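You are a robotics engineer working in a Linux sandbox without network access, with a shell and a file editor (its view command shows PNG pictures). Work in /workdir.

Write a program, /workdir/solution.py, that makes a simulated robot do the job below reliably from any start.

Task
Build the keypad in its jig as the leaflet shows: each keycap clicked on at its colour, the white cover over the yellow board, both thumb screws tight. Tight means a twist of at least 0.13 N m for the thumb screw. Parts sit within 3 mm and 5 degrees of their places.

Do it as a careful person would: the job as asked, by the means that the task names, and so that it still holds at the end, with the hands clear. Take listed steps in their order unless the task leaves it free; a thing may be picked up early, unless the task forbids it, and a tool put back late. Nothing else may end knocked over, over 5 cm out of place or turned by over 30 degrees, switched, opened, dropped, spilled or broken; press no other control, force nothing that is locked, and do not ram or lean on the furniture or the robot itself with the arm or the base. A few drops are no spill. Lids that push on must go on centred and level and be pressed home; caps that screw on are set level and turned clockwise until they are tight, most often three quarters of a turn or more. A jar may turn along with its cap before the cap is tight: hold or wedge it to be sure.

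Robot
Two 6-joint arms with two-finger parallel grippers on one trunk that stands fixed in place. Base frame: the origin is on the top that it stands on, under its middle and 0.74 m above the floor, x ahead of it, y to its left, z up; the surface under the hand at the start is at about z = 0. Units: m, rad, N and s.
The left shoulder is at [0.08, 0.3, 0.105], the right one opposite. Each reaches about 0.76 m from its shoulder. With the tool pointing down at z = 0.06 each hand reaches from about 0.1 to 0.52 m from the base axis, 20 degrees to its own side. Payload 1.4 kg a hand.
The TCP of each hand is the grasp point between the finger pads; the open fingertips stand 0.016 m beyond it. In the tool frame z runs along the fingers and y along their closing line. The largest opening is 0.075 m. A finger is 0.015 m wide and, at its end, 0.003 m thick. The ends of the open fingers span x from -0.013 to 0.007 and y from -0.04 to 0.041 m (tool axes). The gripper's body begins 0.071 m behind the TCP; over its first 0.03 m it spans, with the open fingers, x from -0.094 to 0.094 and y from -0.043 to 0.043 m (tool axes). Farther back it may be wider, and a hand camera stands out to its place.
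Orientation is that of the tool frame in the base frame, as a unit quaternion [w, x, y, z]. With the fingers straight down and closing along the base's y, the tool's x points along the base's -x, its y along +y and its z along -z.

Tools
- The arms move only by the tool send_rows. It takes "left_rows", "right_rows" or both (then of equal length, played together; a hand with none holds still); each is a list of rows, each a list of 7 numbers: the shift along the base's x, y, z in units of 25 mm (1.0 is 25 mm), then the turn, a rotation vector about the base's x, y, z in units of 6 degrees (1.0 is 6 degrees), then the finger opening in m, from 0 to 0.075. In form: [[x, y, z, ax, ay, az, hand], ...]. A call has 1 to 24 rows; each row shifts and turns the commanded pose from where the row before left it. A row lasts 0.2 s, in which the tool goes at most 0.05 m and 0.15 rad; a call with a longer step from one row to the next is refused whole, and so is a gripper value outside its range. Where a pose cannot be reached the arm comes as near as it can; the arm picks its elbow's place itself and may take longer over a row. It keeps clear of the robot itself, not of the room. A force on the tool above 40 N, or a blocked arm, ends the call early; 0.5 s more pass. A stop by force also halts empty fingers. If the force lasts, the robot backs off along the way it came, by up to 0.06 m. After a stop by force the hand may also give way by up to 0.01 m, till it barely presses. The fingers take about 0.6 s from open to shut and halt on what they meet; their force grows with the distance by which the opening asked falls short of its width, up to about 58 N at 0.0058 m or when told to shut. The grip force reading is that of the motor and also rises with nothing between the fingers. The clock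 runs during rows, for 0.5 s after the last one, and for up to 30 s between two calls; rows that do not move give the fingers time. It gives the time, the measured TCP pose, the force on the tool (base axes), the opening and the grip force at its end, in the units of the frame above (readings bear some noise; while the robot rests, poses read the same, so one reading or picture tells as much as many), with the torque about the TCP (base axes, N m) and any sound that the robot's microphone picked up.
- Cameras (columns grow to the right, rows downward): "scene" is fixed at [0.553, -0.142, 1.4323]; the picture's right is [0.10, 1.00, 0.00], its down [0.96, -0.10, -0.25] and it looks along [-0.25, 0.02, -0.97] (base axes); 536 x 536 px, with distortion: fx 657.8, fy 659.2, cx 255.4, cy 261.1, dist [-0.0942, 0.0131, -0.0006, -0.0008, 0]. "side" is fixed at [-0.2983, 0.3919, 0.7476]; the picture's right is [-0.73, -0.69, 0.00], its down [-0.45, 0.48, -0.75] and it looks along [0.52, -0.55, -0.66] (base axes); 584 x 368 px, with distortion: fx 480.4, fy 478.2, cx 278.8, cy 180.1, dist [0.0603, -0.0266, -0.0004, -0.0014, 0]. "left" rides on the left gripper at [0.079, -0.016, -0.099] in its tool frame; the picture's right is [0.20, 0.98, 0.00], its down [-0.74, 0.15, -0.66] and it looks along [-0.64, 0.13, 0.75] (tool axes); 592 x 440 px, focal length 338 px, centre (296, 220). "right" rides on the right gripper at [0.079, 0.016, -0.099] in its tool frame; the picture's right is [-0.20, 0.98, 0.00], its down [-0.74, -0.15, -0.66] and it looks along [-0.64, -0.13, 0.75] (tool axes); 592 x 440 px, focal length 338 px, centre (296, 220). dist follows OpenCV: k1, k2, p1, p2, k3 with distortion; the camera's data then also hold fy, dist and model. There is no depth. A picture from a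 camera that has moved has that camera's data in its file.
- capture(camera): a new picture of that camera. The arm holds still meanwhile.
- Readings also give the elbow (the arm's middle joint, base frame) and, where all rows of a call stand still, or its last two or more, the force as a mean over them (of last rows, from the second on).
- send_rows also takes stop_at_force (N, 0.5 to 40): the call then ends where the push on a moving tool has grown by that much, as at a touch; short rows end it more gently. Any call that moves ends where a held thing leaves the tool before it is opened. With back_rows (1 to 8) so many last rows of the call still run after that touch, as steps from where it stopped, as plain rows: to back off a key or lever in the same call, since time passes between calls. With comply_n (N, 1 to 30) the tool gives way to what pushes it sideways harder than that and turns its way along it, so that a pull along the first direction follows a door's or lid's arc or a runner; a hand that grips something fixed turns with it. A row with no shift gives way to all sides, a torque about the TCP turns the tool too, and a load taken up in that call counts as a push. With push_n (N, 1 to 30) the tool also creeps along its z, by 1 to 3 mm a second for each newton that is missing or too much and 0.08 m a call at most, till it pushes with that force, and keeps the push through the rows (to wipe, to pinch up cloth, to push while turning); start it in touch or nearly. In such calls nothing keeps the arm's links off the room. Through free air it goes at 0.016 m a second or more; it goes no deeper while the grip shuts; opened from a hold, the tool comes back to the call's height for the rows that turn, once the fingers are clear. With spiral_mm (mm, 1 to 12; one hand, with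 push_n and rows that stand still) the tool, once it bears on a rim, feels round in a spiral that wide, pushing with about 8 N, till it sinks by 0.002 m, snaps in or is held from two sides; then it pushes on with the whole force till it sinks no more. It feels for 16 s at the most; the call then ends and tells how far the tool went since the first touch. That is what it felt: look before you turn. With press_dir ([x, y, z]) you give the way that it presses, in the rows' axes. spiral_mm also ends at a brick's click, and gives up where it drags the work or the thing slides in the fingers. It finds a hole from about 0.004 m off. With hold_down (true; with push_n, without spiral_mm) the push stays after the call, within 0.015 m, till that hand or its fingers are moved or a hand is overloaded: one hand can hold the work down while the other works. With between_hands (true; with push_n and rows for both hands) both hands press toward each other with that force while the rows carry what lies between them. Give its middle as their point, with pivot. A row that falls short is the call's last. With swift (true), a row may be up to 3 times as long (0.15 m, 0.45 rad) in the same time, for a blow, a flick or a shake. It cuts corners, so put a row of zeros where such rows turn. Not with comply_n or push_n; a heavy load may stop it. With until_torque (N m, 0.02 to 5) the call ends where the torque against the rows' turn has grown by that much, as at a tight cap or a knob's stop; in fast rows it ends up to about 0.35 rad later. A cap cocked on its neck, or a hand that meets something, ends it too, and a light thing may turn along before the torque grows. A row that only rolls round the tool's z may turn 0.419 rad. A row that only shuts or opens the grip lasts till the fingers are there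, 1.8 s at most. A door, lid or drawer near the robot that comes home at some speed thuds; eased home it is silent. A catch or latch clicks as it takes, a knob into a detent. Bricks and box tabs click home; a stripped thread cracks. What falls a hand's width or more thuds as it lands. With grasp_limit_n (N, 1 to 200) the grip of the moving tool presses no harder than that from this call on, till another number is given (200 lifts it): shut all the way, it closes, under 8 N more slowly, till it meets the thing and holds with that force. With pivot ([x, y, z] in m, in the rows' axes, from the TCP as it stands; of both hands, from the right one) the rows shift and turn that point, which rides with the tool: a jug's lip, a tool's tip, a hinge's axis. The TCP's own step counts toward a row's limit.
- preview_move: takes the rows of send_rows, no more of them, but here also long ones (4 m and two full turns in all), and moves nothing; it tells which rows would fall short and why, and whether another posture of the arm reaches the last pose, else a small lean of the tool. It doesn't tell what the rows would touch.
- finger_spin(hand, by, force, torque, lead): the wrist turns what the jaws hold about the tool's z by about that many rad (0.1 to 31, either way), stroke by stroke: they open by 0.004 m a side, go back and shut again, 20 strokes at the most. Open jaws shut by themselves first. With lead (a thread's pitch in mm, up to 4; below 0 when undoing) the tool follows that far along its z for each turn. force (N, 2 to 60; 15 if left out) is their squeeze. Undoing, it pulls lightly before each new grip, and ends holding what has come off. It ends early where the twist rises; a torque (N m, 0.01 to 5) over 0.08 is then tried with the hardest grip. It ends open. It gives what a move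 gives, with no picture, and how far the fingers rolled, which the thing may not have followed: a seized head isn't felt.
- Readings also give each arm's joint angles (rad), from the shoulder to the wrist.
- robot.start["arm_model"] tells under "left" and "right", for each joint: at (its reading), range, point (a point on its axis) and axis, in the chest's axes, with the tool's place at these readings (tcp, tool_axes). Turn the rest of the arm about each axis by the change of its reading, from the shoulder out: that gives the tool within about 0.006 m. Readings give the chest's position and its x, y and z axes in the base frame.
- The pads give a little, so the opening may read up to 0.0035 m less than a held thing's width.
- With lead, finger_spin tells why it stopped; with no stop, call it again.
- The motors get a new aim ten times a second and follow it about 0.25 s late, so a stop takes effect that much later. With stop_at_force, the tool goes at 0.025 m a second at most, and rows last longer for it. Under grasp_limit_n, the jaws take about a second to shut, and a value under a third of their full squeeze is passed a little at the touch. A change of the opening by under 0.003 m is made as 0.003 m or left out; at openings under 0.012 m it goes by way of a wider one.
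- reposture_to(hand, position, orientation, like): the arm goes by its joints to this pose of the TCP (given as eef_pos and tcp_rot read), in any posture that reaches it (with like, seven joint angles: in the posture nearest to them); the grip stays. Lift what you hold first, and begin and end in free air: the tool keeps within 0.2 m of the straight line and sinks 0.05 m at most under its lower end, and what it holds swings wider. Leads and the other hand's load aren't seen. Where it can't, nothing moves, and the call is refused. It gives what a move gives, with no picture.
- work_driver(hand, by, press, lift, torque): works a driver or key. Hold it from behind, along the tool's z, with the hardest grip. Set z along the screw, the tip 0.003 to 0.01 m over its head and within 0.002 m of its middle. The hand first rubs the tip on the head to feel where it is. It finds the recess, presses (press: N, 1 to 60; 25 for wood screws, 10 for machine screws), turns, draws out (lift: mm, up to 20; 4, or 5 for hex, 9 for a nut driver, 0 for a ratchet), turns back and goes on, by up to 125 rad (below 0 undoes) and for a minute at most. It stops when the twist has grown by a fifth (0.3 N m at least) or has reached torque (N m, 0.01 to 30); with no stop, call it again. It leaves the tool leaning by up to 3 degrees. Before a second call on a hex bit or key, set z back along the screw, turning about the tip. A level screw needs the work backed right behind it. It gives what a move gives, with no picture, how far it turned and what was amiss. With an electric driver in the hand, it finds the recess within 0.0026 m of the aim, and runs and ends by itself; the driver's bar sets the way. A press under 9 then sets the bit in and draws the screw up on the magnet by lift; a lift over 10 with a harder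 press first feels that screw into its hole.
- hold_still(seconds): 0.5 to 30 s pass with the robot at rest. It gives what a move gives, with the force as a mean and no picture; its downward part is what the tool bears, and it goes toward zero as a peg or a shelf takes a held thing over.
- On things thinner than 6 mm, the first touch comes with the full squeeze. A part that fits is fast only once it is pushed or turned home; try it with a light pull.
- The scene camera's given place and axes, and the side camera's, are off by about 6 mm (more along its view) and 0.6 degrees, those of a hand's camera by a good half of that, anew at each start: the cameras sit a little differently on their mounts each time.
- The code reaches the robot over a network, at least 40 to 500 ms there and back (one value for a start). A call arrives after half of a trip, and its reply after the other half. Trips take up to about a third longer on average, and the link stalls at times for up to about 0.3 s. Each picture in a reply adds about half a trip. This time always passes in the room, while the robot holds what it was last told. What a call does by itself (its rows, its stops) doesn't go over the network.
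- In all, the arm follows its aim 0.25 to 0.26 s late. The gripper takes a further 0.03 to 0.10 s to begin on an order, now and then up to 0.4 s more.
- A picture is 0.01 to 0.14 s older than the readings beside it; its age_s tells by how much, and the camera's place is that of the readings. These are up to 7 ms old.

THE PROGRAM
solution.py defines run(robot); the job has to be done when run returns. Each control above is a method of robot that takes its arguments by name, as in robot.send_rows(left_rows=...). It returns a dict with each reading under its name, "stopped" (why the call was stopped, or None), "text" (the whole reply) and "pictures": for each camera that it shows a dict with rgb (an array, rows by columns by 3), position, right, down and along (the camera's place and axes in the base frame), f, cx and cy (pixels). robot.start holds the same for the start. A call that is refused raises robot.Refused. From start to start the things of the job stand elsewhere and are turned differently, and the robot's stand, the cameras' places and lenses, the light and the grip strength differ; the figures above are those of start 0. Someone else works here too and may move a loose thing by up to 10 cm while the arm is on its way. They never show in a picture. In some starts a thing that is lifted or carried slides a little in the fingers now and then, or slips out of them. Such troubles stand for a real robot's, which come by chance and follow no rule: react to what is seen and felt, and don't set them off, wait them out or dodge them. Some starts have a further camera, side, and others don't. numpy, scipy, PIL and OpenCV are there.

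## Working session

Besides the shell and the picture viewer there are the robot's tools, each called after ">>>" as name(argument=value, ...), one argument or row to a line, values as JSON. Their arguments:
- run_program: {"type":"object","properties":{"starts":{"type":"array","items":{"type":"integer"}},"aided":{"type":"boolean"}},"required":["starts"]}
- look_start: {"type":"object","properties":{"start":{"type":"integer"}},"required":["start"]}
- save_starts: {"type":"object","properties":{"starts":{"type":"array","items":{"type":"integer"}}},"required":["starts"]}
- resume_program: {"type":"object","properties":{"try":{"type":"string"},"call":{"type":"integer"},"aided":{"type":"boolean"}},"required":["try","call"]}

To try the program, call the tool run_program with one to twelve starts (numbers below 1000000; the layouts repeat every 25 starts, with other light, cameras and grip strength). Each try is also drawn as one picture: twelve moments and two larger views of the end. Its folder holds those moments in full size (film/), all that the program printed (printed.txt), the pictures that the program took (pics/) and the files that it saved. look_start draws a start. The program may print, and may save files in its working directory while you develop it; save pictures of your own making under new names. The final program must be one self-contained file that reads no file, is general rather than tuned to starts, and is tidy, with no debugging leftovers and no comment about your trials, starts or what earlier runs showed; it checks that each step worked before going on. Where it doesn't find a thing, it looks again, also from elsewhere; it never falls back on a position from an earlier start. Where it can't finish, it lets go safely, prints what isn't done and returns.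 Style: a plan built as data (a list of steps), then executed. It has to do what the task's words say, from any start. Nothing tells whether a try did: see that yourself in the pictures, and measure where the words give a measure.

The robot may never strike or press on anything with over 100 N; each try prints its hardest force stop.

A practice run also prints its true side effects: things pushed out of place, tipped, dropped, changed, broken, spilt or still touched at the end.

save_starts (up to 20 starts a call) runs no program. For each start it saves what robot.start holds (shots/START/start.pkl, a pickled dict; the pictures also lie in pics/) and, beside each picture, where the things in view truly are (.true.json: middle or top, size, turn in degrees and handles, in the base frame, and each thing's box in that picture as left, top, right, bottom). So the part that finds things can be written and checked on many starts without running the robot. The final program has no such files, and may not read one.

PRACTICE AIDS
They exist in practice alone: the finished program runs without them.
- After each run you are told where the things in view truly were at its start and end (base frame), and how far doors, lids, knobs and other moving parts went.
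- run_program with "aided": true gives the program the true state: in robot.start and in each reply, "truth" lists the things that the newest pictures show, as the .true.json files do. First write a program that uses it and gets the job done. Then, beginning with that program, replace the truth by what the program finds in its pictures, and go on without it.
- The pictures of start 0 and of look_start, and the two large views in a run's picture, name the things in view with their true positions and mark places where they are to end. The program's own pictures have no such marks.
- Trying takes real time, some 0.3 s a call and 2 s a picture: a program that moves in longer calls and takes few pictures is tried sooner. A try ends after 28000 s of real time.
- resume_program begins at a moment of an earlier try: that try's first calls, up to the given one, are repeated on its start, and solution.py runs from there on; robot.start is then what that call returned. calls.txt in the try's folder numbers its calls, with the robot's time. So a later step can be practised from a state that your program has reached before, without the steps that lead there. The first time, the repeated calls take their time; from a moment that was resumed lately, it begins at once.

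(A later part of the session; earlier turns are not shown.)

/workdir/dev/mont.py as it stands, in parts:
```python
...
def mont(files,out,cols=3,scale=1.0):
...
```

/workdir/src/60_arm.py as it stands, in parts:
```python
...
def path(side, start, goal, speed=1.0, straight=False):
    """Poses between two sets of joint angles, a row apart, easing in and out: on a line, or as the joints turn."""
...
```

```bash
cd /workdir && python3 - <<'E'
import cv2,glob,sys,numpy as np
sys.path.insert(0,'dev'); from mont import mont
ims=[]
for s,n in ((3,527),(3,532),(3,534),(3,538),(8,310),(8,325),(8,327),(2,372)):
    i=cv2.imread(glob.glob(f'runs/025_start{s}/pics/{n}_*.png')[0])[140:230,255:335]
    ims.append(cv2.resize((255*(i/255)**0.8).astype(np.uint8),None,fx=5,fy=5,interpolation=cv2.INTER_CUBIC))
mont(ims,'/tmp/v.png',4,1)
E
```

```text
Traceback (most recent call last):
  File "<stdin>", line 5, in <module>
IndexError: list index out of range
```

View /tmp/v.png

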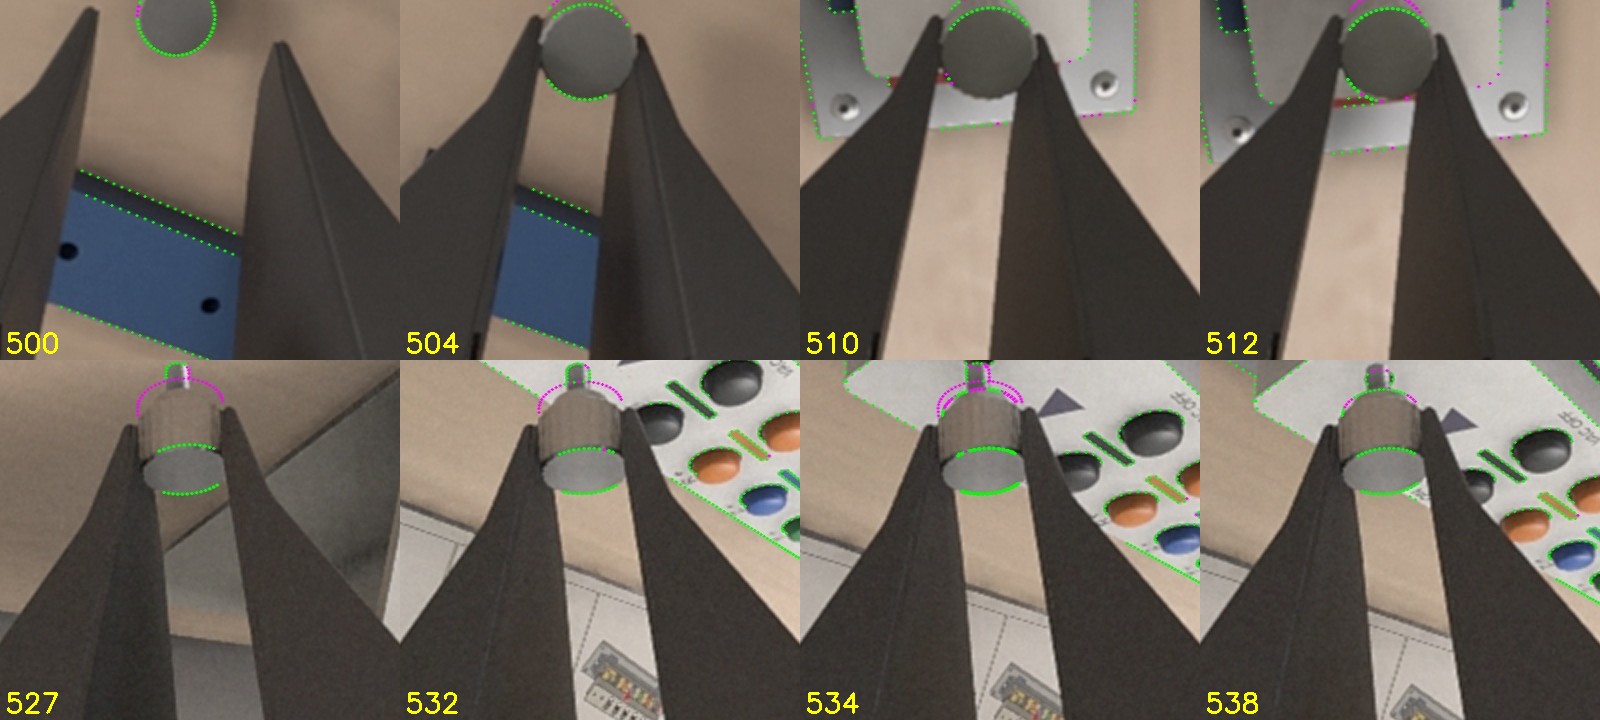

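```bash
cd /workdir; wc -l src/*.py; ls dev runs | head -120
```

```text
   12 src/00_head.py
   83 src/10_geometry.py
   90 src/20_shapes.py
  176 src/30_vision.py
   55 src/40_kinematics.py
  126 src/50_parts.py
  194 src/60_arm.py
  126 src/70_world.py
  214 src/72_search.py
  227 src/74_planner.py
  367 src/80_job.py
 1670 total
dev:
ba.py
base.py
debug.py
dm.py
ed.py
ex.py
expl_head.py
kin0.py
lg.sh
maps.py
mk.sh
models.py
mont.py
ortho.py
run1.py
survey_body.py
sv.py
t25.py
tab.py
tp.py
trace.py
worlds

runs:
003_start3
004_start0
005_start0
006_start0
007_start0
008_start2
009_start2
010_start2
011_start2
012_start2
013_start2
014_start2
015_start2
016_start2
017_start2
018_start2
019_start25
019_start26
019_start28
019_start29
019_start31
019_start33
020_start2
021_start27
021_start30
021_start32
021_start34
021_start35
021_start36
021_start37
021_start38
021_start39
021_start40
022_start41
022_start42
022_start43
022_start44
022_start45
022_start46
022_start47
022_start48
022_start49
023_start2
023_start3
024_start12
024_start3
024_start8
025_start13
025_start2
025_start3
025_start5
025_start8
```

```bash
cd /workdir; cat src/00_head.py src/10_geometry.py src/20_shapes.py src/30_vision.py
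```

```text
from collections import Counter
from contextlib import suppress
from dataclasses import dataclass
from functools import lru_cache
from itertools import islice, product

import cv2
import numpy as np
from scipy.linalg import block_diag
from scipy.spatial import ConvexHull
from scipy.spatial.transform import Rotation

# ---------------------------------------------------------------- geometry

MM = 0.001
UP = np.array([0.0, 0.0, 1.0])
norm = np.linalg.norm


def unit(v):
    return v / norm(v, axis=-1, keepdims=True)


def turn(vector):
    return Rotation.from_rotvec(vector).as_matrix()


def turn_of(matrix):
    return Rotation.from_matrix(matrix).as_rotvec()


def pose(position=(0, 0, 0), rotation=None):
    T = np.eye(4)
    T[:3, 3] = position
    if rotation is not None:
        T[:3, :3] = rotation
    return T


def flat(x, y, yaw=0.0, z=0.0):
    """The pose of something that lies level."""
    return pose((x, y, z), turn(UP * yaw))


def inverse(T):
    return pose(-T[:3, :3].T @ T[:3, 3], T[:3, :3].T)


def apply(T, points):
    return np.asarray(points) @ T[:3, :3].T + T[:3, 3]


def heading(T):
    return np.arctan2(T[1, 0], T[0, 0])


def tilt(T):
    return np.arccos(np.clip(T[2, 2], -1, 1))


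def wrap(angle):
    return (angle + np.pi) % (2 * np.pi) - np.pi


def nudged(T, step):
    """T shifted and turned about its own origin by a six-vector in the parent's axes."""
    return pose(T[:3, 3] + step[:3], turn(step[3:]) @ T[:3, :3])


def difference(A, B):
    """The six-vector that nudges B into A."""
    return np.r_[A[:3, 3] - B[:3, 3], turn_of(A[:3, :3] @ B[:3, :3].T)]


def shifted(T, offset):
    return pose(T[:3, 3] + offset, T[:3, :3])


def doubt(across, up, tilting, turning):
    """The standard deviations of a pose, from mm and degrees."""
    return np.r_[np.array([across, across, up]) * MM, np.radians([tilting, tilting, turning])]


def both(rotation):
    """A rotation that acts on six-vectors."""
    return np.kron(np.eye(2), rotation)


def lever(offset):
    """What a nudge of a body does at a point of it that lies so far away."""
    matrix = np.eye(6)
    matrix[:3, 3:] = np.cross(offset, np.eye(3))
    return matrix


# ---------------------------------------------------------------- shapes

COLOURS = dict(
    wood=(192, 163, 132), plate=(125, 125, 125), guide=(55, 85, 145), stop=(180, 48, 42),
    case=(72, 72, 76), floor=(55, 55, 59), brass=(170, 125, 35), hole=(45, 38, 32),
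    yellow=(210, 162, 20), white=(222, 218, 212), steel=(135, 130, 126), stem=(205, 198, 182),
    red=(190, 50, 45), green=(48, 135, 65), blue=(48, 85, 175), orange=(222, 115, 38),
    black=(40, 38, 38), mint=(60, 160, 90), finger=(48, 45, 42), paper=(215, 206, 185),
    knurl=(200, 170, 140), metal=(135, 130, 126))
GLARE = dict(yellow=(235, 228, 215), steel=(240, 238, 235), metal=(205, 202, 196))
PALETTES = np.array([list({**COLOURS, **shiny}.values()) for shiny in ({}, GLARE, dict(metal=(66, 64, 60)))], float)
MATERIAL = {name: i for i, name in enumerate(COLOURS)}
SLABS = unit(np.array([(np.cos(a), np.sin(a), 0) for a in np.arange(8) * np.pi / 4]
                      + [UP, -UP, (0, 265, 96.5), (0, -265, 96.5)]))


def box(x, y, length, width, low, high, corner=0.0):
    """The corners of an upright block, with its vertical edges rounded."""
    steps = np.radians([0, 45, 90] if corner else [45])
    outline = [(x + sx * (length / 2 - corner + corner * np.cos(a)), y + sy * (width / 2 - corner + corner * np.sin(a)))
               for sx in (-1, 1) for sy in (-1, 1) for a in steps]
    return np.array([(u, v, z) for u, v in outline for z in (low, high)])


def lathe(x, y, *rings, sides=20):
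    """The corners of an upright round body, from its (diameter, height) rings."""
    angles = np.arange(sides) * 2 * np.pi / sides
    return np.array([(x + d / 2 * np.cos(a), y + d / 2 * np.sin(a), z) for d, z in rings for a in angles])


class Shape:
    """Convex solids, given as (corners in mm, material), with sample points along their edges."""

    def __init__(self, solids, spacing=2.5):
        solids = self.solids = list(solids)
        self.planes, self.balls, self.materials = [], [], []
        self.corners = np.vstack([corners for corners, _ in solids]) * MM
        self.radius, self.span = norm(self.corners, axis=1).max(), norm(self.corners[:, :2], axis=1).max()
        self.bounds = np.array([(corners * MM @ SLABS.T).max(0) for corners, _ in solids if np.ptp(corners[:, 2]) > 0.3])
        ends, share, normals, first = [], [], [], 0
        for corners, material in solids:
            hull = ConvexHull(corners * MM)
            middle = corners.mean(0) * MM
            self.planes.append(np.unique(hull.equations.round(7), axis=0))
            self.balls.append((middle, norm(corners * MM - middle, axis=1).max()))
            self.materials.append(MATERIAL[material])
            thin = np.ptp(corners[:, 2]) < 0.3
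            for face, others in enumerate(hull.neighbors):
                for k, other in enumerate(others):
                    a, b = hull.equations[face, :3], hull.equations[other, :3]
                    if other < face or a @ b > 0.9999 or (thin and max(a[2], b[2]) < 0.9):
                        continue
                    i, j = np.delete(hull.simplices[face], k)
                    count = max(1, round(norm(corners[i] - corners[j]) / spacing))
                    for t in (np.arange(count) + 0.5) / count:
                        ends.append((first + i, first + j))
                        share.append(t)
                        normals.append((a, b))
            first += len(corners)
        self.palettes = PALETTES[[0] + [n for n in (1, 2) if (PALETTES[n] != PALETTES[0])[self.materials].any()]]
        self.ends, self.share, self.normals = np.array(ends), np.array(share)[:, None], np.array(normals)
        a, b = self.corners[self.ends[:, 0]], self.corners[self.ends[:, 1]]
        self.points, self.tangents = a + (b - a) * self.share, unit(b - a)
        self.sharp = (self.normals[:, 0] * self.normals[:, 1]).sum(1) < 0.6

    def distance(self, points):
        """A lower bound of how far each point is from the shape."""
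        reach = points @ SLABS.T
        gaps = (reach - self.bounds.max(0)).max(1)
        near = gaps < 0.03
        gaps[near] = (reach[near, None] - self.bounds).max(2).min(1)
        return gaps

    def cast(self, eye, rays):
        """Distance, material (-1 for none) and normal of what each unit ray meets first."""
        depth, material, normal = np.full(len(rays), np.inf), np.full(len(rays), -1), np.tile(UP, (len(rays), 1))
        for planes, (middle, radius), paint in zip(self.planes, self.balls, self.materials):
            near = np.flatnonzero((middle - eye) @ (middle - eye) - (rays @ (middle - eye)) ** 2 <= radius ** 2)
            if not len(near):
                continue
            slope = rays[near] @ planes[:, :3].T
            reach = -(planes[:, :3] @ eye + planes[:, 3]) / np.where(slope == 0, 1e-12, slope)
            entry = np.where(slope < 0, reach, -np.inf)
            face, enter = entry.argmax(1), entry.max(1)
            hit = (enter < np.where(slope < 0, np.inf, reach).min(1)) & (enter > 0) & (enter < depth[near])
            near = near[hit]
            depth[near], material[near], normal[near] = enter[hit], paint, planes[face[hit], :3]
        return depth, material, normal


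# ---------------------------------------------------------------- pictures

OPPONENT = np.array([[0.17, 0.22, 0.11], [0.8, -0.8, 0.0], [0.35, 0.35, -0.7]])


def tone(rgb):
    """Brightness and two hues; differences of it do not depend on the light's strength or cast."""
    return np.log(rgb + 14.0) @ OPPONENT.T


def likeness(seen, expected):
    return 2 * (seen * expected).sum(-1) / ((seen ** 2).sum(-1) + (expected ** 2).sum(-1) + 1e-9)


class View:
    """A picture with its lens and its camera's pose."""

    def __init__(self, picture):
        self.rgb = np.ascontiguousarray(picture["rgb"], np.uint8)
        axes = np.array([picture["right"], picture["down"], picture["along"]], float).T
        self.T = pose(picture["position"], Rotation.from_matrix(axes).as_matrix())
        self.focal = np.array([picture["f"], picture.get("fy", picture["f"])])
        self.centre = np.array([picture["cx"], picture["cy"]]) - 0.5
        self.dist = np.array(picture.get("dist", np.zeros(5)), float)
        self.free = np.zeros(self.rgb.shape[:2], np.uint8)
        self.free[3:-3, 3:-3] = 1

    def pixels(self, points):
        """Where points, given in the camera's axes, show."""
        xy = np.clip(points[..., :2] / np.maximum(points[..., 2:], 1e-3), -9, 9)
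        if self.dist.any():
            k1, k2, p1, p2, k3 = self.dist
            x, y, r2 = xy[..., 0], xy[..., 1], np.minimum((xy ** 2).sum(-1), 2.5)
            gain = 1 + r2 * (k1 + r2 * (k2 + r2 * k3))
            xy = np.stack([x * gain + 2 * p1 * x * y + p2 * (r2 + 2 * x * x),
                           y * gain + p1 * (r2 + 2 * y * y) + 2 * p2 * x * y], -1)
        return xy * self.focal + self.centre

    def shows(self, pixels):
        u, v = np.moveaxis(np.rint(pixels).astype(int), -1, 0)
        return self.free[np.clip(v, 0, self.free.shape[0] - 1), np.clip(u, 0, self.free.shape[1] - 1)] > 0

    def sample(self, pixels):
        grid = pixels.reshape(len(pixels), -1, 2).astype(np.float32)
        colours = cv2.remap(self.rgb, grid, None, cv2.INTER_LINEAR, borderMode=cv2.BORDER_REPLICATE)
        return np.float32(colours).reshape(pixels.shape[:-1] + (3,))

    def tones(self):
        return cv2.transform(cv2.log(np.float32(cv2.GaussianBlur(self.rgb, (0, 0), 1.1)) + 14), OPPONENT)

    def hide(self, points):
        """Leave out the part of the picture that these points, in the camera's axes, span."""
        if (points[:, 2] > 0).any():
            outline = cv2.convexHull(self.pixels(points).round().astype(np.int32))
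            cv2.fillConvexPoly(self.free, outline, 0)
            cv2.polylines(self.free, [outline], True, 0, 6)


def render(scene, rays, palettes=PALETTES[:1]):
    """Depth and, for each palette, tone along rays, in a scene of (shape, pose in the camera's axes) on the table."""
    depth, paint, light = np.full(len(rays), np.inf), np.full(len(rays), MATERIAL["wood"]), np.ones(len(rays))
    for shape, T in scene:
        near = np.flatnonzero(norm(np.cross(rays, T[:3, 3]), axis=1) <= shape.radius)
        if len(near):
            far, material, normal = shape.cast(inverse(T)[:3, 3], rays[near] @ T[:3, :3])
            first = far < depth[near]
            near = near[first]
            depth[near], paint[near], light[near] = far[first], material[first], 0.62 + 0.38 * normal[first, 2].clip(0)
    return depth, tone(palettes[:, paint] * light[:, None])


class Outline:
    """The edges that a shape at a pose (in the camera's axes) should show, with their changes of colour."""

    def __init__(self, view, shape, T, others=(), gap=1.5, most=600):
        self.view, eye = view, inverse(T)[:3, 3]
        facing = ((eye - shape.points)[:, None] * shape.normals).sum(-1) > 0
        seen = apply(T, shape.points)
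        index = np.flatnonzero(((facing[:, 0] != facing[:, 1]) | (facing.all(1) & shape.sharp))
                               & (seen[:, 2] > 0.02) & view.shows(view.pixels(seen)))
        index = index[np.random.default_rng(0).permutation(len(index))[:3 * most]]
        rays, far = unit(seen[index]), norm(seen[index], axis=1)
        across = np.cross(rays, shape.tangents[index] @ T[:3, :3].T)
        side = across / (norm(across, axis=1, keepdims=True) + 1e-9) * gap / view.focal[0]
        depth, tones = render([(shape, T), *others], np.vstack([rays, unit(rays + side), unit(rays - side)]),
                              shape.palettes)
        (own, *beside), (_, one, other) = np.split(depth, 3), np.split(tones, 3, axis=1)
        keep = np.flatnonzero((own > far - 0.0004) & (np.minimum(*beside) > far - 0.012)
                              & (norm(one - other, axis=2)[0] > 0.12) & (norm(across, axis=1) > 0.25))[:most]
        self.changes = (one - other)[:, keep, None]
        self.strength = norm(self.changes[0, :, 0], axis=1)
        self.points, self.tangents = shape.points[index[keep]], shape.tangents[index[keep]]
        self.side = (side * far[:, None])[keep] @ T[:3, :3]

    def project(self, T):
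        """The pixels of the edge points and the normals of the edges there."""
        at, ahead, beside = (self.view.pixels(apply(T, self.points + d)) for d in (0, self.tangents * 1e-4, self.side))
        normal = unit((ahead - at)[:, ::-1] * [1, -1] + 1e-12)
        return at, normal * np.sign(((beside - at) * normal).sum(1))[:, None]

    def search(self, T, reach):
        """For each point: how far along its normal the picture has such an edge, and how alike that is."""
        at, normal = self.project(T)
        steps, rows = np.arange(-reach - 2, reach + 3), np.arange(len(at))
        line = at[:, None] + steps[:, None] * normal[:, None]
        along = (normal[:, ::-1] * [1, -1])[:, None]
        profile = sum(self.view.sample(line + k * along) for k in (-0.8, 0.8)) / 2
        ahead, behind = (profile[:, 3:-1] + profile[:, 4:]) / 2, (profile[:, 1:-3] + profile[:, :-4]) / 2
        alike = likeness(tone(ahead) - tone(behind), self.changes)
        weights = (self.changes @ OPPONENT) / ((ahead + behind) / 2 + 14)
        slope = profile[:, 2:] - profile[:, :-2]
        before, here, after = ((s * weights).sum(-1) for s in (slope[:, :-2], slope[:, 1:-1], slope[:, 2:]))
        alike *= (here >= before) & (here > after) & (here > 0) & self.view.shows(line[:, 2:-2])
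        best = (alike.max(0) * np.exp(-0.5 * (steps[2:-2] / reach) ** 2)).argmax(1)
        chosen = alike[:, rows, best].argmax(0), rows, best
        alike, before, here, after = alike[chosen], before[chosen], here[chosen], after[chosen]
        offset = steps[2:-2][best] + np.clip(0.5 * (before - after) / np.minimum(before - 2 * here + after, -1e-9), -1, 1)
        return at, normal, offset, np.where(alike > 0.3, alike, 0)

    def gradient(self, T, normal):
        """How a nudge of the pose moves each point along its normal, in pixels."""
        points = apply(T, self.points)
        pull = normal * self.view.focal / points[:, 2:]
        pull = np.c_[pull, -(pull * points[:, :2]).sum(1) / points[:, 2]]
        return np.c_[pull, np.cross(points - T[:3, 3], pull)]


@dataclass
class Fit:
    T: np.ndarray
    information: np.ndarray
    score: float = 0.0
    count: int = 0
    sought: int = 0


def fit(view, shape, T, prior, others=(), reaches=(8, 5, 3, 2, 2), expected=None):
    """Refine a shape's pose in the camera's axes; the score is the share of its edges that are found."""
    expected = T if expected is None else expected
    for n, reach in enumerate(reaches):
        if n in (0, len(reaches) - 2):
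            outline = Outline(view, shape, T, others)
        if len(outline.points) < 8:
            return Fit(T, np.zeros((6, 6)))
        _, normal, offset, alike = outline.search(T, reach)
        J, step = outline.gradient(T, normal), np.zeros(6)
        trust = alike * np.minimum(outline.strength / 0.5, 1) * min(1.0, 150 / len(alike)) / 0.6 ** 2
        for scale in (reach / 1.5, reach / 2.5, reach / 3.5, reach / 3.5):
            weight = trust / (1 + ((offset - J @ step) / scale) ** 2) ** 2
            information = J.T @ (J * weight[:, None])
            step = np.linalg.solve(information + prior, J.T @ (weight * offset) + prior @ difference(expected, T))
        T = nudged(T, step)
    found = (alike > 0) & (abs(offset - J @ step) < 1.0)
    strength = np.minimum(outline.strength, 0.6)
    return Fit(T, information, float(strength @ found / strength.sum()), int(found.sum()), len(found))


def best_shifts(view, shape, T, reach, others=()):
    """Slide the shape's outline over the picture: the pose where it matches best, and how well."""
    outline = Outline(view, shape, T, others, gap=2.0, most=160)
    if len(outline.points) < 8:
        return T, 0.0
    tones, (at, normal) = view.tones(), outline.project(T)
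    steps = np.arange(-reach, reach + 1, 2.0)
    shifts = np.stack(np.meshgrid(steps, steps), -1).reshape(-1, 2)
    grid = (at[:, None] + shifts).astype(np.float32)
    one, other = (cv2.remap(tones, grid + np.float32(k * normal[:, None]), None, cv2.INTER_LINEAR,
                            borderMode=cv2.BORDER_REPLICATE) for k in (2.5, -2.5))
    alike = likeness(one - other, np.float32(outline.changes)).max(0).clip(0) ** 2
    score = np.where(view.shows(grid), alike, 0.1).mean(0)
    best = (score * (1 - 0.15 * (shifts ** 2).sum(1) / reach ** 2)).argmax()
    middle = apply(T, outline.points).mean(0)
    goal = middle + np.r_[shifts[best] / view.focal * middle[2], 0]
    return pose(rotation=turn(np.cross(unit(middle), unit(goal)))) @ T, float(score[best])
```

```bash
cd /workdir; cat src/40_kinematics.py src/50_parts.py src/60_arm.py
```

```text
# ---------------------------------------------------------------- arm kinematics

SIDES = dict(left=1, right=-1)
AXES = np.eye(3)[[2, 1, 1, 1, 0, 2]]
LINKS = np.array([(0.02, 0, 0), (0, 0, 0.264), (-0.06, 0, 0.245), (0, 0, 0.074), (0, 0, 0), (0.044, 0, 0.1663)])
LIMITS = np.array([(-2.58, 2.58), (-1.53, 2.05), (0.3, 3.05), (-1.535, 1.535), (-1.53, 1.53), (-2.059, 2.059)])
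FOREARM, KINK = np.hypot(*LINKS[2, ::2]), np.arctan2(*LINKS[2, ::2])
DOWN = np.diag([-1.0, 1.0, -1.0])


def shoulder(side):
    return np.array([0.06, 0.3 * SIDES[side], 0.105])


def link_frames(side, joints, flaws=None):
    """The poses at the six joints and, last, of the tool; each can have a small flaw, in its own axes."""
    frames, T = [], pose(shoulder(side))
    for n, rotation in enumerate(turn(AXES * joints[:, None])):
        frames.append(T if flaws is None else T @ flaws[n])
        T = frames[-1] @ pose(rotation @ LINKS[n], rotation)
    return frames + [T if flaws is None else T @ flaws[6]]


def posture_of(side, T):
    """Tool poses as swing, radius of the wrist, height of the tool, pitch, sideways lean and roll."""
    x, y, _ = np.moveaxis(T[..., :3, 3] - T[..., :3, :3] @ LINKS[5] - shoulder(side), -1, 0)
    T, radius = np.moveaxis(T, (-2, -1), (0, 1)), np.hypot(x, y)
    out, across = (x * T[0, :3] + y * T[1, :3]) / radius, (x * T[1, :3] - y * T[0, :3]) / radius
    return np.array([np.arctan2(y, x), radius, T[2, 3], np.arctan2(out[2], T[2, 2]) % (2 * np.pi),
                     -np.arcsin(np.clip(across[2], -1, 1)), np.arctan2(across[0], across[1])])


def pose_of(side, posture):
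    swing, radius, height, pitch, lean, roll = posture
    rotation = Rotation.from_euler("ZYX", (swing, pitch, lean)).as_matrix() @ turn(UP * roll)
    x, y, _ = shoulder(side) + radius * np.array([np.cos(swing), np.sin(swing), 0]) + rotation @ LINKS[5]
    return pose((x, y, height), rotation)


def joints_for(side, T):
    """The joint angles that put the tool at T; where it is too far, the elbow is past its limit."""
    swing, radius, height, pitch, lean, roll = posture_of(side, T)
    r = radius - LINKS[0, 0] - LINKS[3, 2] * np.sin(pitch)
    z = height - T[..., 2, :3] @ LINKS[5] - shoulder(side)[2] - LINKS[3, 2] * np.cos(pitch)
    upper = LINKS[1, 2]
    bend = np.arccos(np.clip((r * r + z * z - upper ** 2 - FOREARM ** 2) / (2 * upper * FOREARM), -1, 1))
    lift = np.arctan2(r, z) - np.arctan2(FOREARM * np.sin(bend), upper + FOREARM * np.cos(bend))
    return np.stack([swing, lift, bend - KINK, pitch - lift - bend + KINK, lean, roll], -1)


def slack(joints):
    """How far the joints are from their nearest limit, in rad."""
    return np.minimum(joints - LIMITS[:, 0], LIMITS[:, 1] - joints).min(-1)


# ---------------------------------------------------------------- the parts, in mm, with +x toward the cable gland

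KEY_COLOURS = ("red", "green", "blue", "orange", "black")
KEYS = [(colour, -74 + 32 * n, y) for n, colour in enumerate(KEY_COLOURS) for y in (-12.5, 12.5)]
ENDS = (-1, 1)


def guide(middle, length, face, top, across=False):
    """A chamfered block of the jig, whose inner face is that far from the jig's middle."""
    profile = [(0, 8), (0, top - 2), (2.6, top), (9.8, top), (9.8, 8)]
    corners = np.array([(middle + end * length / 2, face + np.sign(face) * u, z) for end in ENDS for u, z in profile])
    return corners[:, [1, 0, 2]] if across else corners


def mark(x, y, diameter, z, sides=20):
    return lathe(x, y, (diameter, z), (diameter, z + 0.02), sides=sides), "hole"


def jig_solids():
    yield box(0, 0, 300, 99.6, 0, 8), "plate"
    yield guide(0, 49.8, -123, 17.6, across=True), "stop"
    for end in ENDS:
        yield guide(18 * end, 13.8, 123, 15.8, across=True), "guide"
        for side in ENDS:
            yield guide(95.2 * end, 29.8, 28.9 * side, 15.8), "guide"


def case_solids():
    yield box(0, 0, 244, 56, 0, 2.5, 4), "floor"
    for end in ENDS:
        yield box(0, 26.5 * end, 238, 3, 0, 12), "case"
        yield box(120.5 * end, 0, 3, 50, 0, 12), "case"
        yield box(116.5 * end, 0, 4.3, 47.6, 2, 17), "case"
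        yield lathe(106 * end, 0, (12, 2), (12, 30.4)), "case"
        yield lathe(106 * end, 0, (12, 30.4), (12, 30.5)), "brass"
        yield mark(106 * end, 0, 5.2, 30.5, 12)
        for x in (-88, 0, 88):
            yield lathe(x, 14.5 * end, (8.8, 2), (8.8, 18), sides=16), "case"


def board_solids():
    yield box(0, 0, 190, 46, 0, 1.6), "yellow"
    yield box(76, 2.9, 8.8, 26, 1.6, 11.4), "mint"
    for end in ENDS:
        yield mark(88 * end, -14.1, 4.0, 1.6, 12)
    for colour, x, y in KEYS:
        yield box(x, y, 21.2, 18, 1.6, 1.62, 1.5), colour
        yield box(x, y, 11.9, 11.9, 1.6, 5.35), "black"
        yield box(x, y, 11.9, 11.9, 5.35, 5.4), "steel"
        yield lathe(x, y, (4, 5.4), (4, 8.9), (2.5, 10.4), sides=8), "stem"


def cover_solids():
    yield box(0, 0, 244, 56, 0, 23, 4), "white"
    for end in ENDS:
        yield mark(106 * end, 0, 6.7, 23, 12)
    for colour, x, y in KEYS:
        yield mark(x, y, 16.7, 23)
    for colour, x, y in KEYS[::2]:
        yield box(x, 0, 21.8, 3, 23, 23.02), colour


def cap_solids(colour):
    yield lathe(0, 0, (15, 0), (15, 14.5), (14.2, 15.6), (12.5, 16), sides=28), colour


def screw_solids():
    yield lathe(0, 0, (5, 0), (5, 10), sides=8), "steel"
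    yield lathe(0, 0, (17.8, 10), (17.8, 25.9), sides=28), "knurl"
    yield lathe(0, 0, (17.8, 25.9), (17.8, 26), sides=28), "metal"


def block_solids():
    yield box(0, 0, 90, 36, 0, 14), "guide"


def rest_solids():
    yield box(0, 0, 170, 50, 0, 4), "case"
    for end in ENDS:
        yield box(62 * end, 0, 14, 54, 0, 13), "case"


def leaflet_solids():
    yield np.vstack([box(0, 0, 420, 193, 0, 1), box(0, 0, 420, 1, 264, 265)]), "paper"


def finger_solids(width):
    sections = [(5, -5.2, 0.3, 3.25, 16.2), (6, -26, 0.4, 6.9, -10), (6, -62, 4, 25.6, -55), (6, -90, 4, 33, -66)]
    for side in ENDS:
        rings = [[(x, side * (width / 2 + y), z) for x, y in ((near, gap), (near, back), (far, gap), (far, gap + 1.5))]
                 for near, far, gap, back, z in sections]
        for ring, following in zip(rings, rings[1:]):
            yield np.array(ring + following), "finger"


@dataclass(eq=False)
class Kind:
    """A sort of thing: the height at which it shows, its width in the fingers and their tips' height on it."""
    name: str
    shape: Shape
    level: float = 0.008
    width: float = 0.0
    tips: float = 0.0
    round: bool = False


JIG = Kind("jig", Shape(jig_solids()))
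LEAFLET = Kind("leaflet", Shape(leaflet_solids(), 6.0))
BLOCK = Kind("screw block", Shape(block_solids()))
REST = Kind("board rest", Shape(rest_solids()))
CASE = Kind("case", Shape(case_solids()), 0.008, 0.056, 0.004)
BOARD = Kind("board", Shape(board_solids()), 0.017, 0.046, -0.003)
COVER = Kind("cover", Shape(cover_solids()), 0.025, 0.056, 0.008)
SCREW = Kind("thumb screw", Shape(screw_solids(), 1.0), 0.025, 0.018, 0.015, True)
CAPS = {colour: Kind(colour + " keycap", Shape(cap_solids(colour), 1.0), 0.008, 0.015, 0.007, True) for colour in KEY_COLOURS}

# The robot's own bulk. The solids of an arm are listed by the joint in whose frame they are fixed.
FEET = [(0.06, -0.3, 0.085, 0.21), (0.06, 0.3, 0.085, 0.21), (0.0, 0.0, 0.1, 0.1)]
POLE = [lathe(0, 0, (96, 0), (96, 36)), lathe(0, 0, (66, 36), (66, 118))] + [
    np.vstack([lathe(25 - 0.29 * z, 0, (36, z), sides=8) for z in (low, low + 70)]) for low in range(110, 750, 70)]
LINK_SOLIDS = {0: [box(0, 0, 76, 204, -105, -99), lathe(0, 0, (72, -105), (72, 32), sides=8)],
               2: [box(0, 0, 56, 60, -294, -40, 12), box(0, 0, 76, 84, -40, 40, 12)],
               3: [box(60, 0, 76, 84, -283, -205, 12), box(0, 0, 60, 84, -275, -205, 12), box(0, 0, 54, 64, -205, 32, 12)],
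               4: [box(-31, 0, 122, 62, -30, 30, 8), box(0, 0, 60, 70, -74, -30, 8)],
               6: [lathe(-44, 0, (64, -136), (64, -95), sides=8), box(-40, 0, 100, 140, -95, -60),
                   box(35, 0, 60, 20, -112, -90), box(83, 0, 44, 74, -118, -82)]}
# ---------------------------------------------------------------- the cameras and the arms

FRICTION = np.array([1.5, 4.5, 2.5, 7.0, 7.5, 9.0]) * 0.001  # How far each joint trails its command.
OPEN = 0.075


class Trouble(Exception):
    """Something went wrong that another try may mend."""


class Refusal(Trouble):
    """A move that the robot cannot make; nothing has moved."""


class FixedCamera:
    """A camera on a stand, whose true pose is a little off the given one."""

    doubt, mount = doubt(6, 10, 0.6, 0.6), np.eye(4)

    def __init__(self, robot, name, arms):
        self.robot, self.name, self.arms, self.error = robot, name, arms, np.zeros(6)
        self.given = View(robot.start["pictures"][name]).T

    def frames(self, joints):
        return [self.given @ nudged(np.eye(4), self.error)]

    def correct(self, step):
        self.error += step

    def capture(self):
        return self.view_of(self.robot.capture(camera=self.name)["pictures"][self.name])

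    def view_of(self, picture):
        """The picture as a view in which the robot is masked."""
        view = View(picture)
        view.eye, view.joints = self, None
        parts = [apply(T, corners * MM) for arm in self.arms for n, T in enumerate(arm.frames(arm.joints))
                 for corners in LINK_SOLIDS.get(n, []) + [corners for corners, _ in finger_solids(arm.width / MM) if n == 6]]
        for corners in parts + [corners * MM for corners in POLE]:
            view.hide(apply(inverse(self.given), corners))
        return view


class Arm:
    """One arm. Its poses are true ones: the readings, corrected by the flaws that the pictures reveal."""

    # Flaws at the base, at five joints, at the tool, and a last one that wanders as the arm moves.
    doubt = (np.array([(7, 7, 5, 1.1, 1.1, 1.6)] + [(0.3, 0.3, 0.3, 0.3, 1.5, 0.3)] * 3 + [
        (0.3, 0.3, 0.3, 1.5, 0.3, 0.3), (0.3, 0.3, 0.3, 0.3, 0.3, 1.5), (0.7, 0.7, 0.7, 0.25, 0.25, 0.25),
        (0.7, 0.7, 0.7, 0.2, 0.2, 0.2)]) * doubt(1, 1, 1, 1)).ravel()

    def __init__(self, robot, side):
        self.robot, self.side, self.error, self.sag = robot, side, np.zeros((8, 6)), np.zeros(6)
        self.held, self.heard = None, ""
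        self.note(robot.start)
        self.aim, self.opening, self.last_seen = self.joints.copy(), min(self.width, OPEN), self.joints
        self.parked, self.away, self.refused = self.joints, False, []
        self.mount = inverse(self.reading) @ View(robot.start["pictures"][side]).T

    def note(self, reply):
        w, *xyz = reply[self.side + "_tcp_rot"]
        self.reading = pose(reply[self.side + "_eef_pos"], Rotation.from_quat([*xyz, w]).as_matrix())
        self.joints = joints_for(self.side, self.reading)
        self.width, self.force = reply[self.side + "_width"], np.array(reply[self.side + "_ft_force"])
        self.reply, self.heard = reply, self.heard + (reply.get("heard") or "")

    def frames(self, joints):
        flaws = [pose(shift, rotation) for shift, rotation in zip(self.error[:, :3], turn(self.error[:, 3:]))]
        frames = link_frames(self.side, joints, flaws)
        return frames + [frames[-1] @ flaws[-1]]

    def correct(self, step):
        self.error += step.reshape(-1, 6)

    @property
    def T(self):
        return self.frames(self.joints)[-1]

    def joints_at(self, T, rounds=4):
        """The joint readings at which the tool truly is at T."""
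        nominal = T
        for _ in range(rounds):
            joints = joints_for(self.side, nominal)
            nominal = nudged(link_frames(self.side, joints)[-1], difference(T, self.frames(joints)[-1]))
        return joints_for(self.side, nominal)

    def calibrate(self, picture):
        """Find from the open fingers where the camera truly sits; tells how well they matched."""
        view, fingers, given = View(picture), Shape(finger_solids(self.width / MM), 1.0), inverse(self.mount)
        view.free[300:] = 0
        rough = pose(best_shifts(view, fingers, given, 30)[0][:3, 3], given[:3, :3])
        found = fit(view, fingers, rough, np.diag(doubt(5, 5, 0.25, 0.25) ** -2), (), (12, 10, 8, 6, 4, 3, 2), given)
        if found.score > 0.7:
            self.mount = inverse(found.T)
        return found.score

    def capture(self):
        return self.view_of(self.robot.capture(camera=self.side)["pictures"][self.side])

    def view_of(self, picture):
        """The picture as a view in which the hand itself is masked."""
        view = View(picture)
        view.eye, view.joints = self, self.joints
        for corners in [corners for corners, _ in finger_solids(self.width / MM)] + [box(-40, 0, 100, 150, -90, -63)]:
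            view.hide(apply(inverse(self.mount), corners * MM))
        return view

    def rows(self, poses):
        """The rows that take the commanded pose through these nominal poses."""
        poses = [link_frames(self.side, self.aim)[-1], *poses]
        steps = (difference(T, before) for before, T in zip(poses, poses[1:]))
        return [[*(step[:3] / 0.025), *(np.degrees(step[3:]) / 6), self.opening] for step in steps]

    def play(self, poses, still=1, **options):
        """Send the commanded pose through these nominal poses; tells why it stopped early, if it did."""
        rows = self.rows(poses) + [[0.0] * 6 + [self.opening]] * still
        self.aim = joints_for(self.side, poses[-1]) if poses else self.aim
        for first in range(0, len(rows), 24):
            self.note(self.robot.send_rows(**{self.side + "_rows": rows[first:first + 24]}, **options))
            stopped = self.reply["stopped"]
            if stopped:
                self.relax()
                break
        if self.held and not self.grips(self.held.kind):
            raise Trouble(f"the {self.held.kind.name} slipped out of the fingers")
        return stopped

    def relax(self):
        """Have the commanded pose be the measured one."""
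        self.aim, reply = self.joints, self.reply
        if "commanded pose is now the measured one" not in reply["text"]:
            with suppress(self.robot.Refused):
                self.note(self.robot.reposture_to(hand=self.side, position=reply[self.side + "_eef_pos"],
                                                  orientation=reply[self.side + "_tcp_rot"],
                                                  like=reply[self.side + "_joint angles"]))

    def grips(self, kind):
        return -0.004 < self.width - kind.width < 0.0015

    def accepts(self, stops):
        """Whether the robot itself finds these joint readings in reach, one after the other."""
        parts = 24 // len(stops)
        poses = [link_frames(self.side, a + (b - a) * (n + 1) / parts)[-1]
                 for a, b in zip([self.aim, *stops], stops) for n in range(parts)]
        return "every row is in reach" in self.robot.preview_move(**{self.side + "_rows": self.rows(poses)})["text"]

    def line(self, start, goal, speed, straight=True):
        """The poses to command so that the joints, which trail them, go from start to goal."""
        if slack(goal) < 0:
            raise Trouble(f"the {self.side} arm is at the end of its reach")
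        lead = self.sag + FRICTION * np.clip((goal - self.joints) / 0.003, -1, 1)
        return path(self.side, start + lead, goal + lead, speed, straight)

    def go(self, joints, speed=1.0, straight=False):
        """Go to these joint readings through free air."""
        stopped = self.play(self.line(self.joints, joints, speed, straight))
        if stopped:
            raise Trouble(f"the {self.side} arm stopped: {stopped}")
        self.sag += 0.3 * np.clip(joints - self.joints, -0.005, 0.005)

    def move(self, T, speed=0.3):
        self.go(self.joints_at(T), speed, True)

    def lower(self, start, goal, force, speed):
        """Go on the line between two poses, the first of them near, until the tool meets that force; tells if it did."""
        return bool(self.play(self.line(self.joints_at(start), self.joints_at(goal), speed), stop_at_force=force))

    def spin(self, angle):
        """One clockwise stroke on a screw's head, which ends with open fingers; tells why it stopped early, if it did."""
        self.note(self.robot.finger_spin(hand=self.side, by=float(angle), force=15, torque=0.2, lead=0.8))
        stopped = self.reply["stopped"]
        self.relax()
        return stopped

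    def grip(self, opening):
        self.opening = opening
        self.play([], still=2)


def path(side, start, goal, speed=1.0, straight=False):
    """Poses between two sets of joint angles, a row apart, easing in and out: on a line, or as the joints turn."""
    first, last = (link_frames(side, joints)[-1] for joints in (start, goal))

    def at(share):
        return nudged(first, difference(last, first) * share) if straight else link_frames(side, start + (goal - start) * share)[-1]

    probes = [at(share) for share in np.linspace(0, 1, 7)]
    pieces = np.array([difference(B, A) for A, B in zip(probes, probes[1:])])
    rows = 6 * max(norm(pieces[:, :3], axis=1).max() / 0.045, norm(pieces[:, 3:], axis=1).max() / 0.14) / speed
    pace = np.ones(int(rows) + 2)
    pace[[0, -1]] = 0.5
    return [at(share) for share in np.cumsum(pace) / pace.sum()]
```

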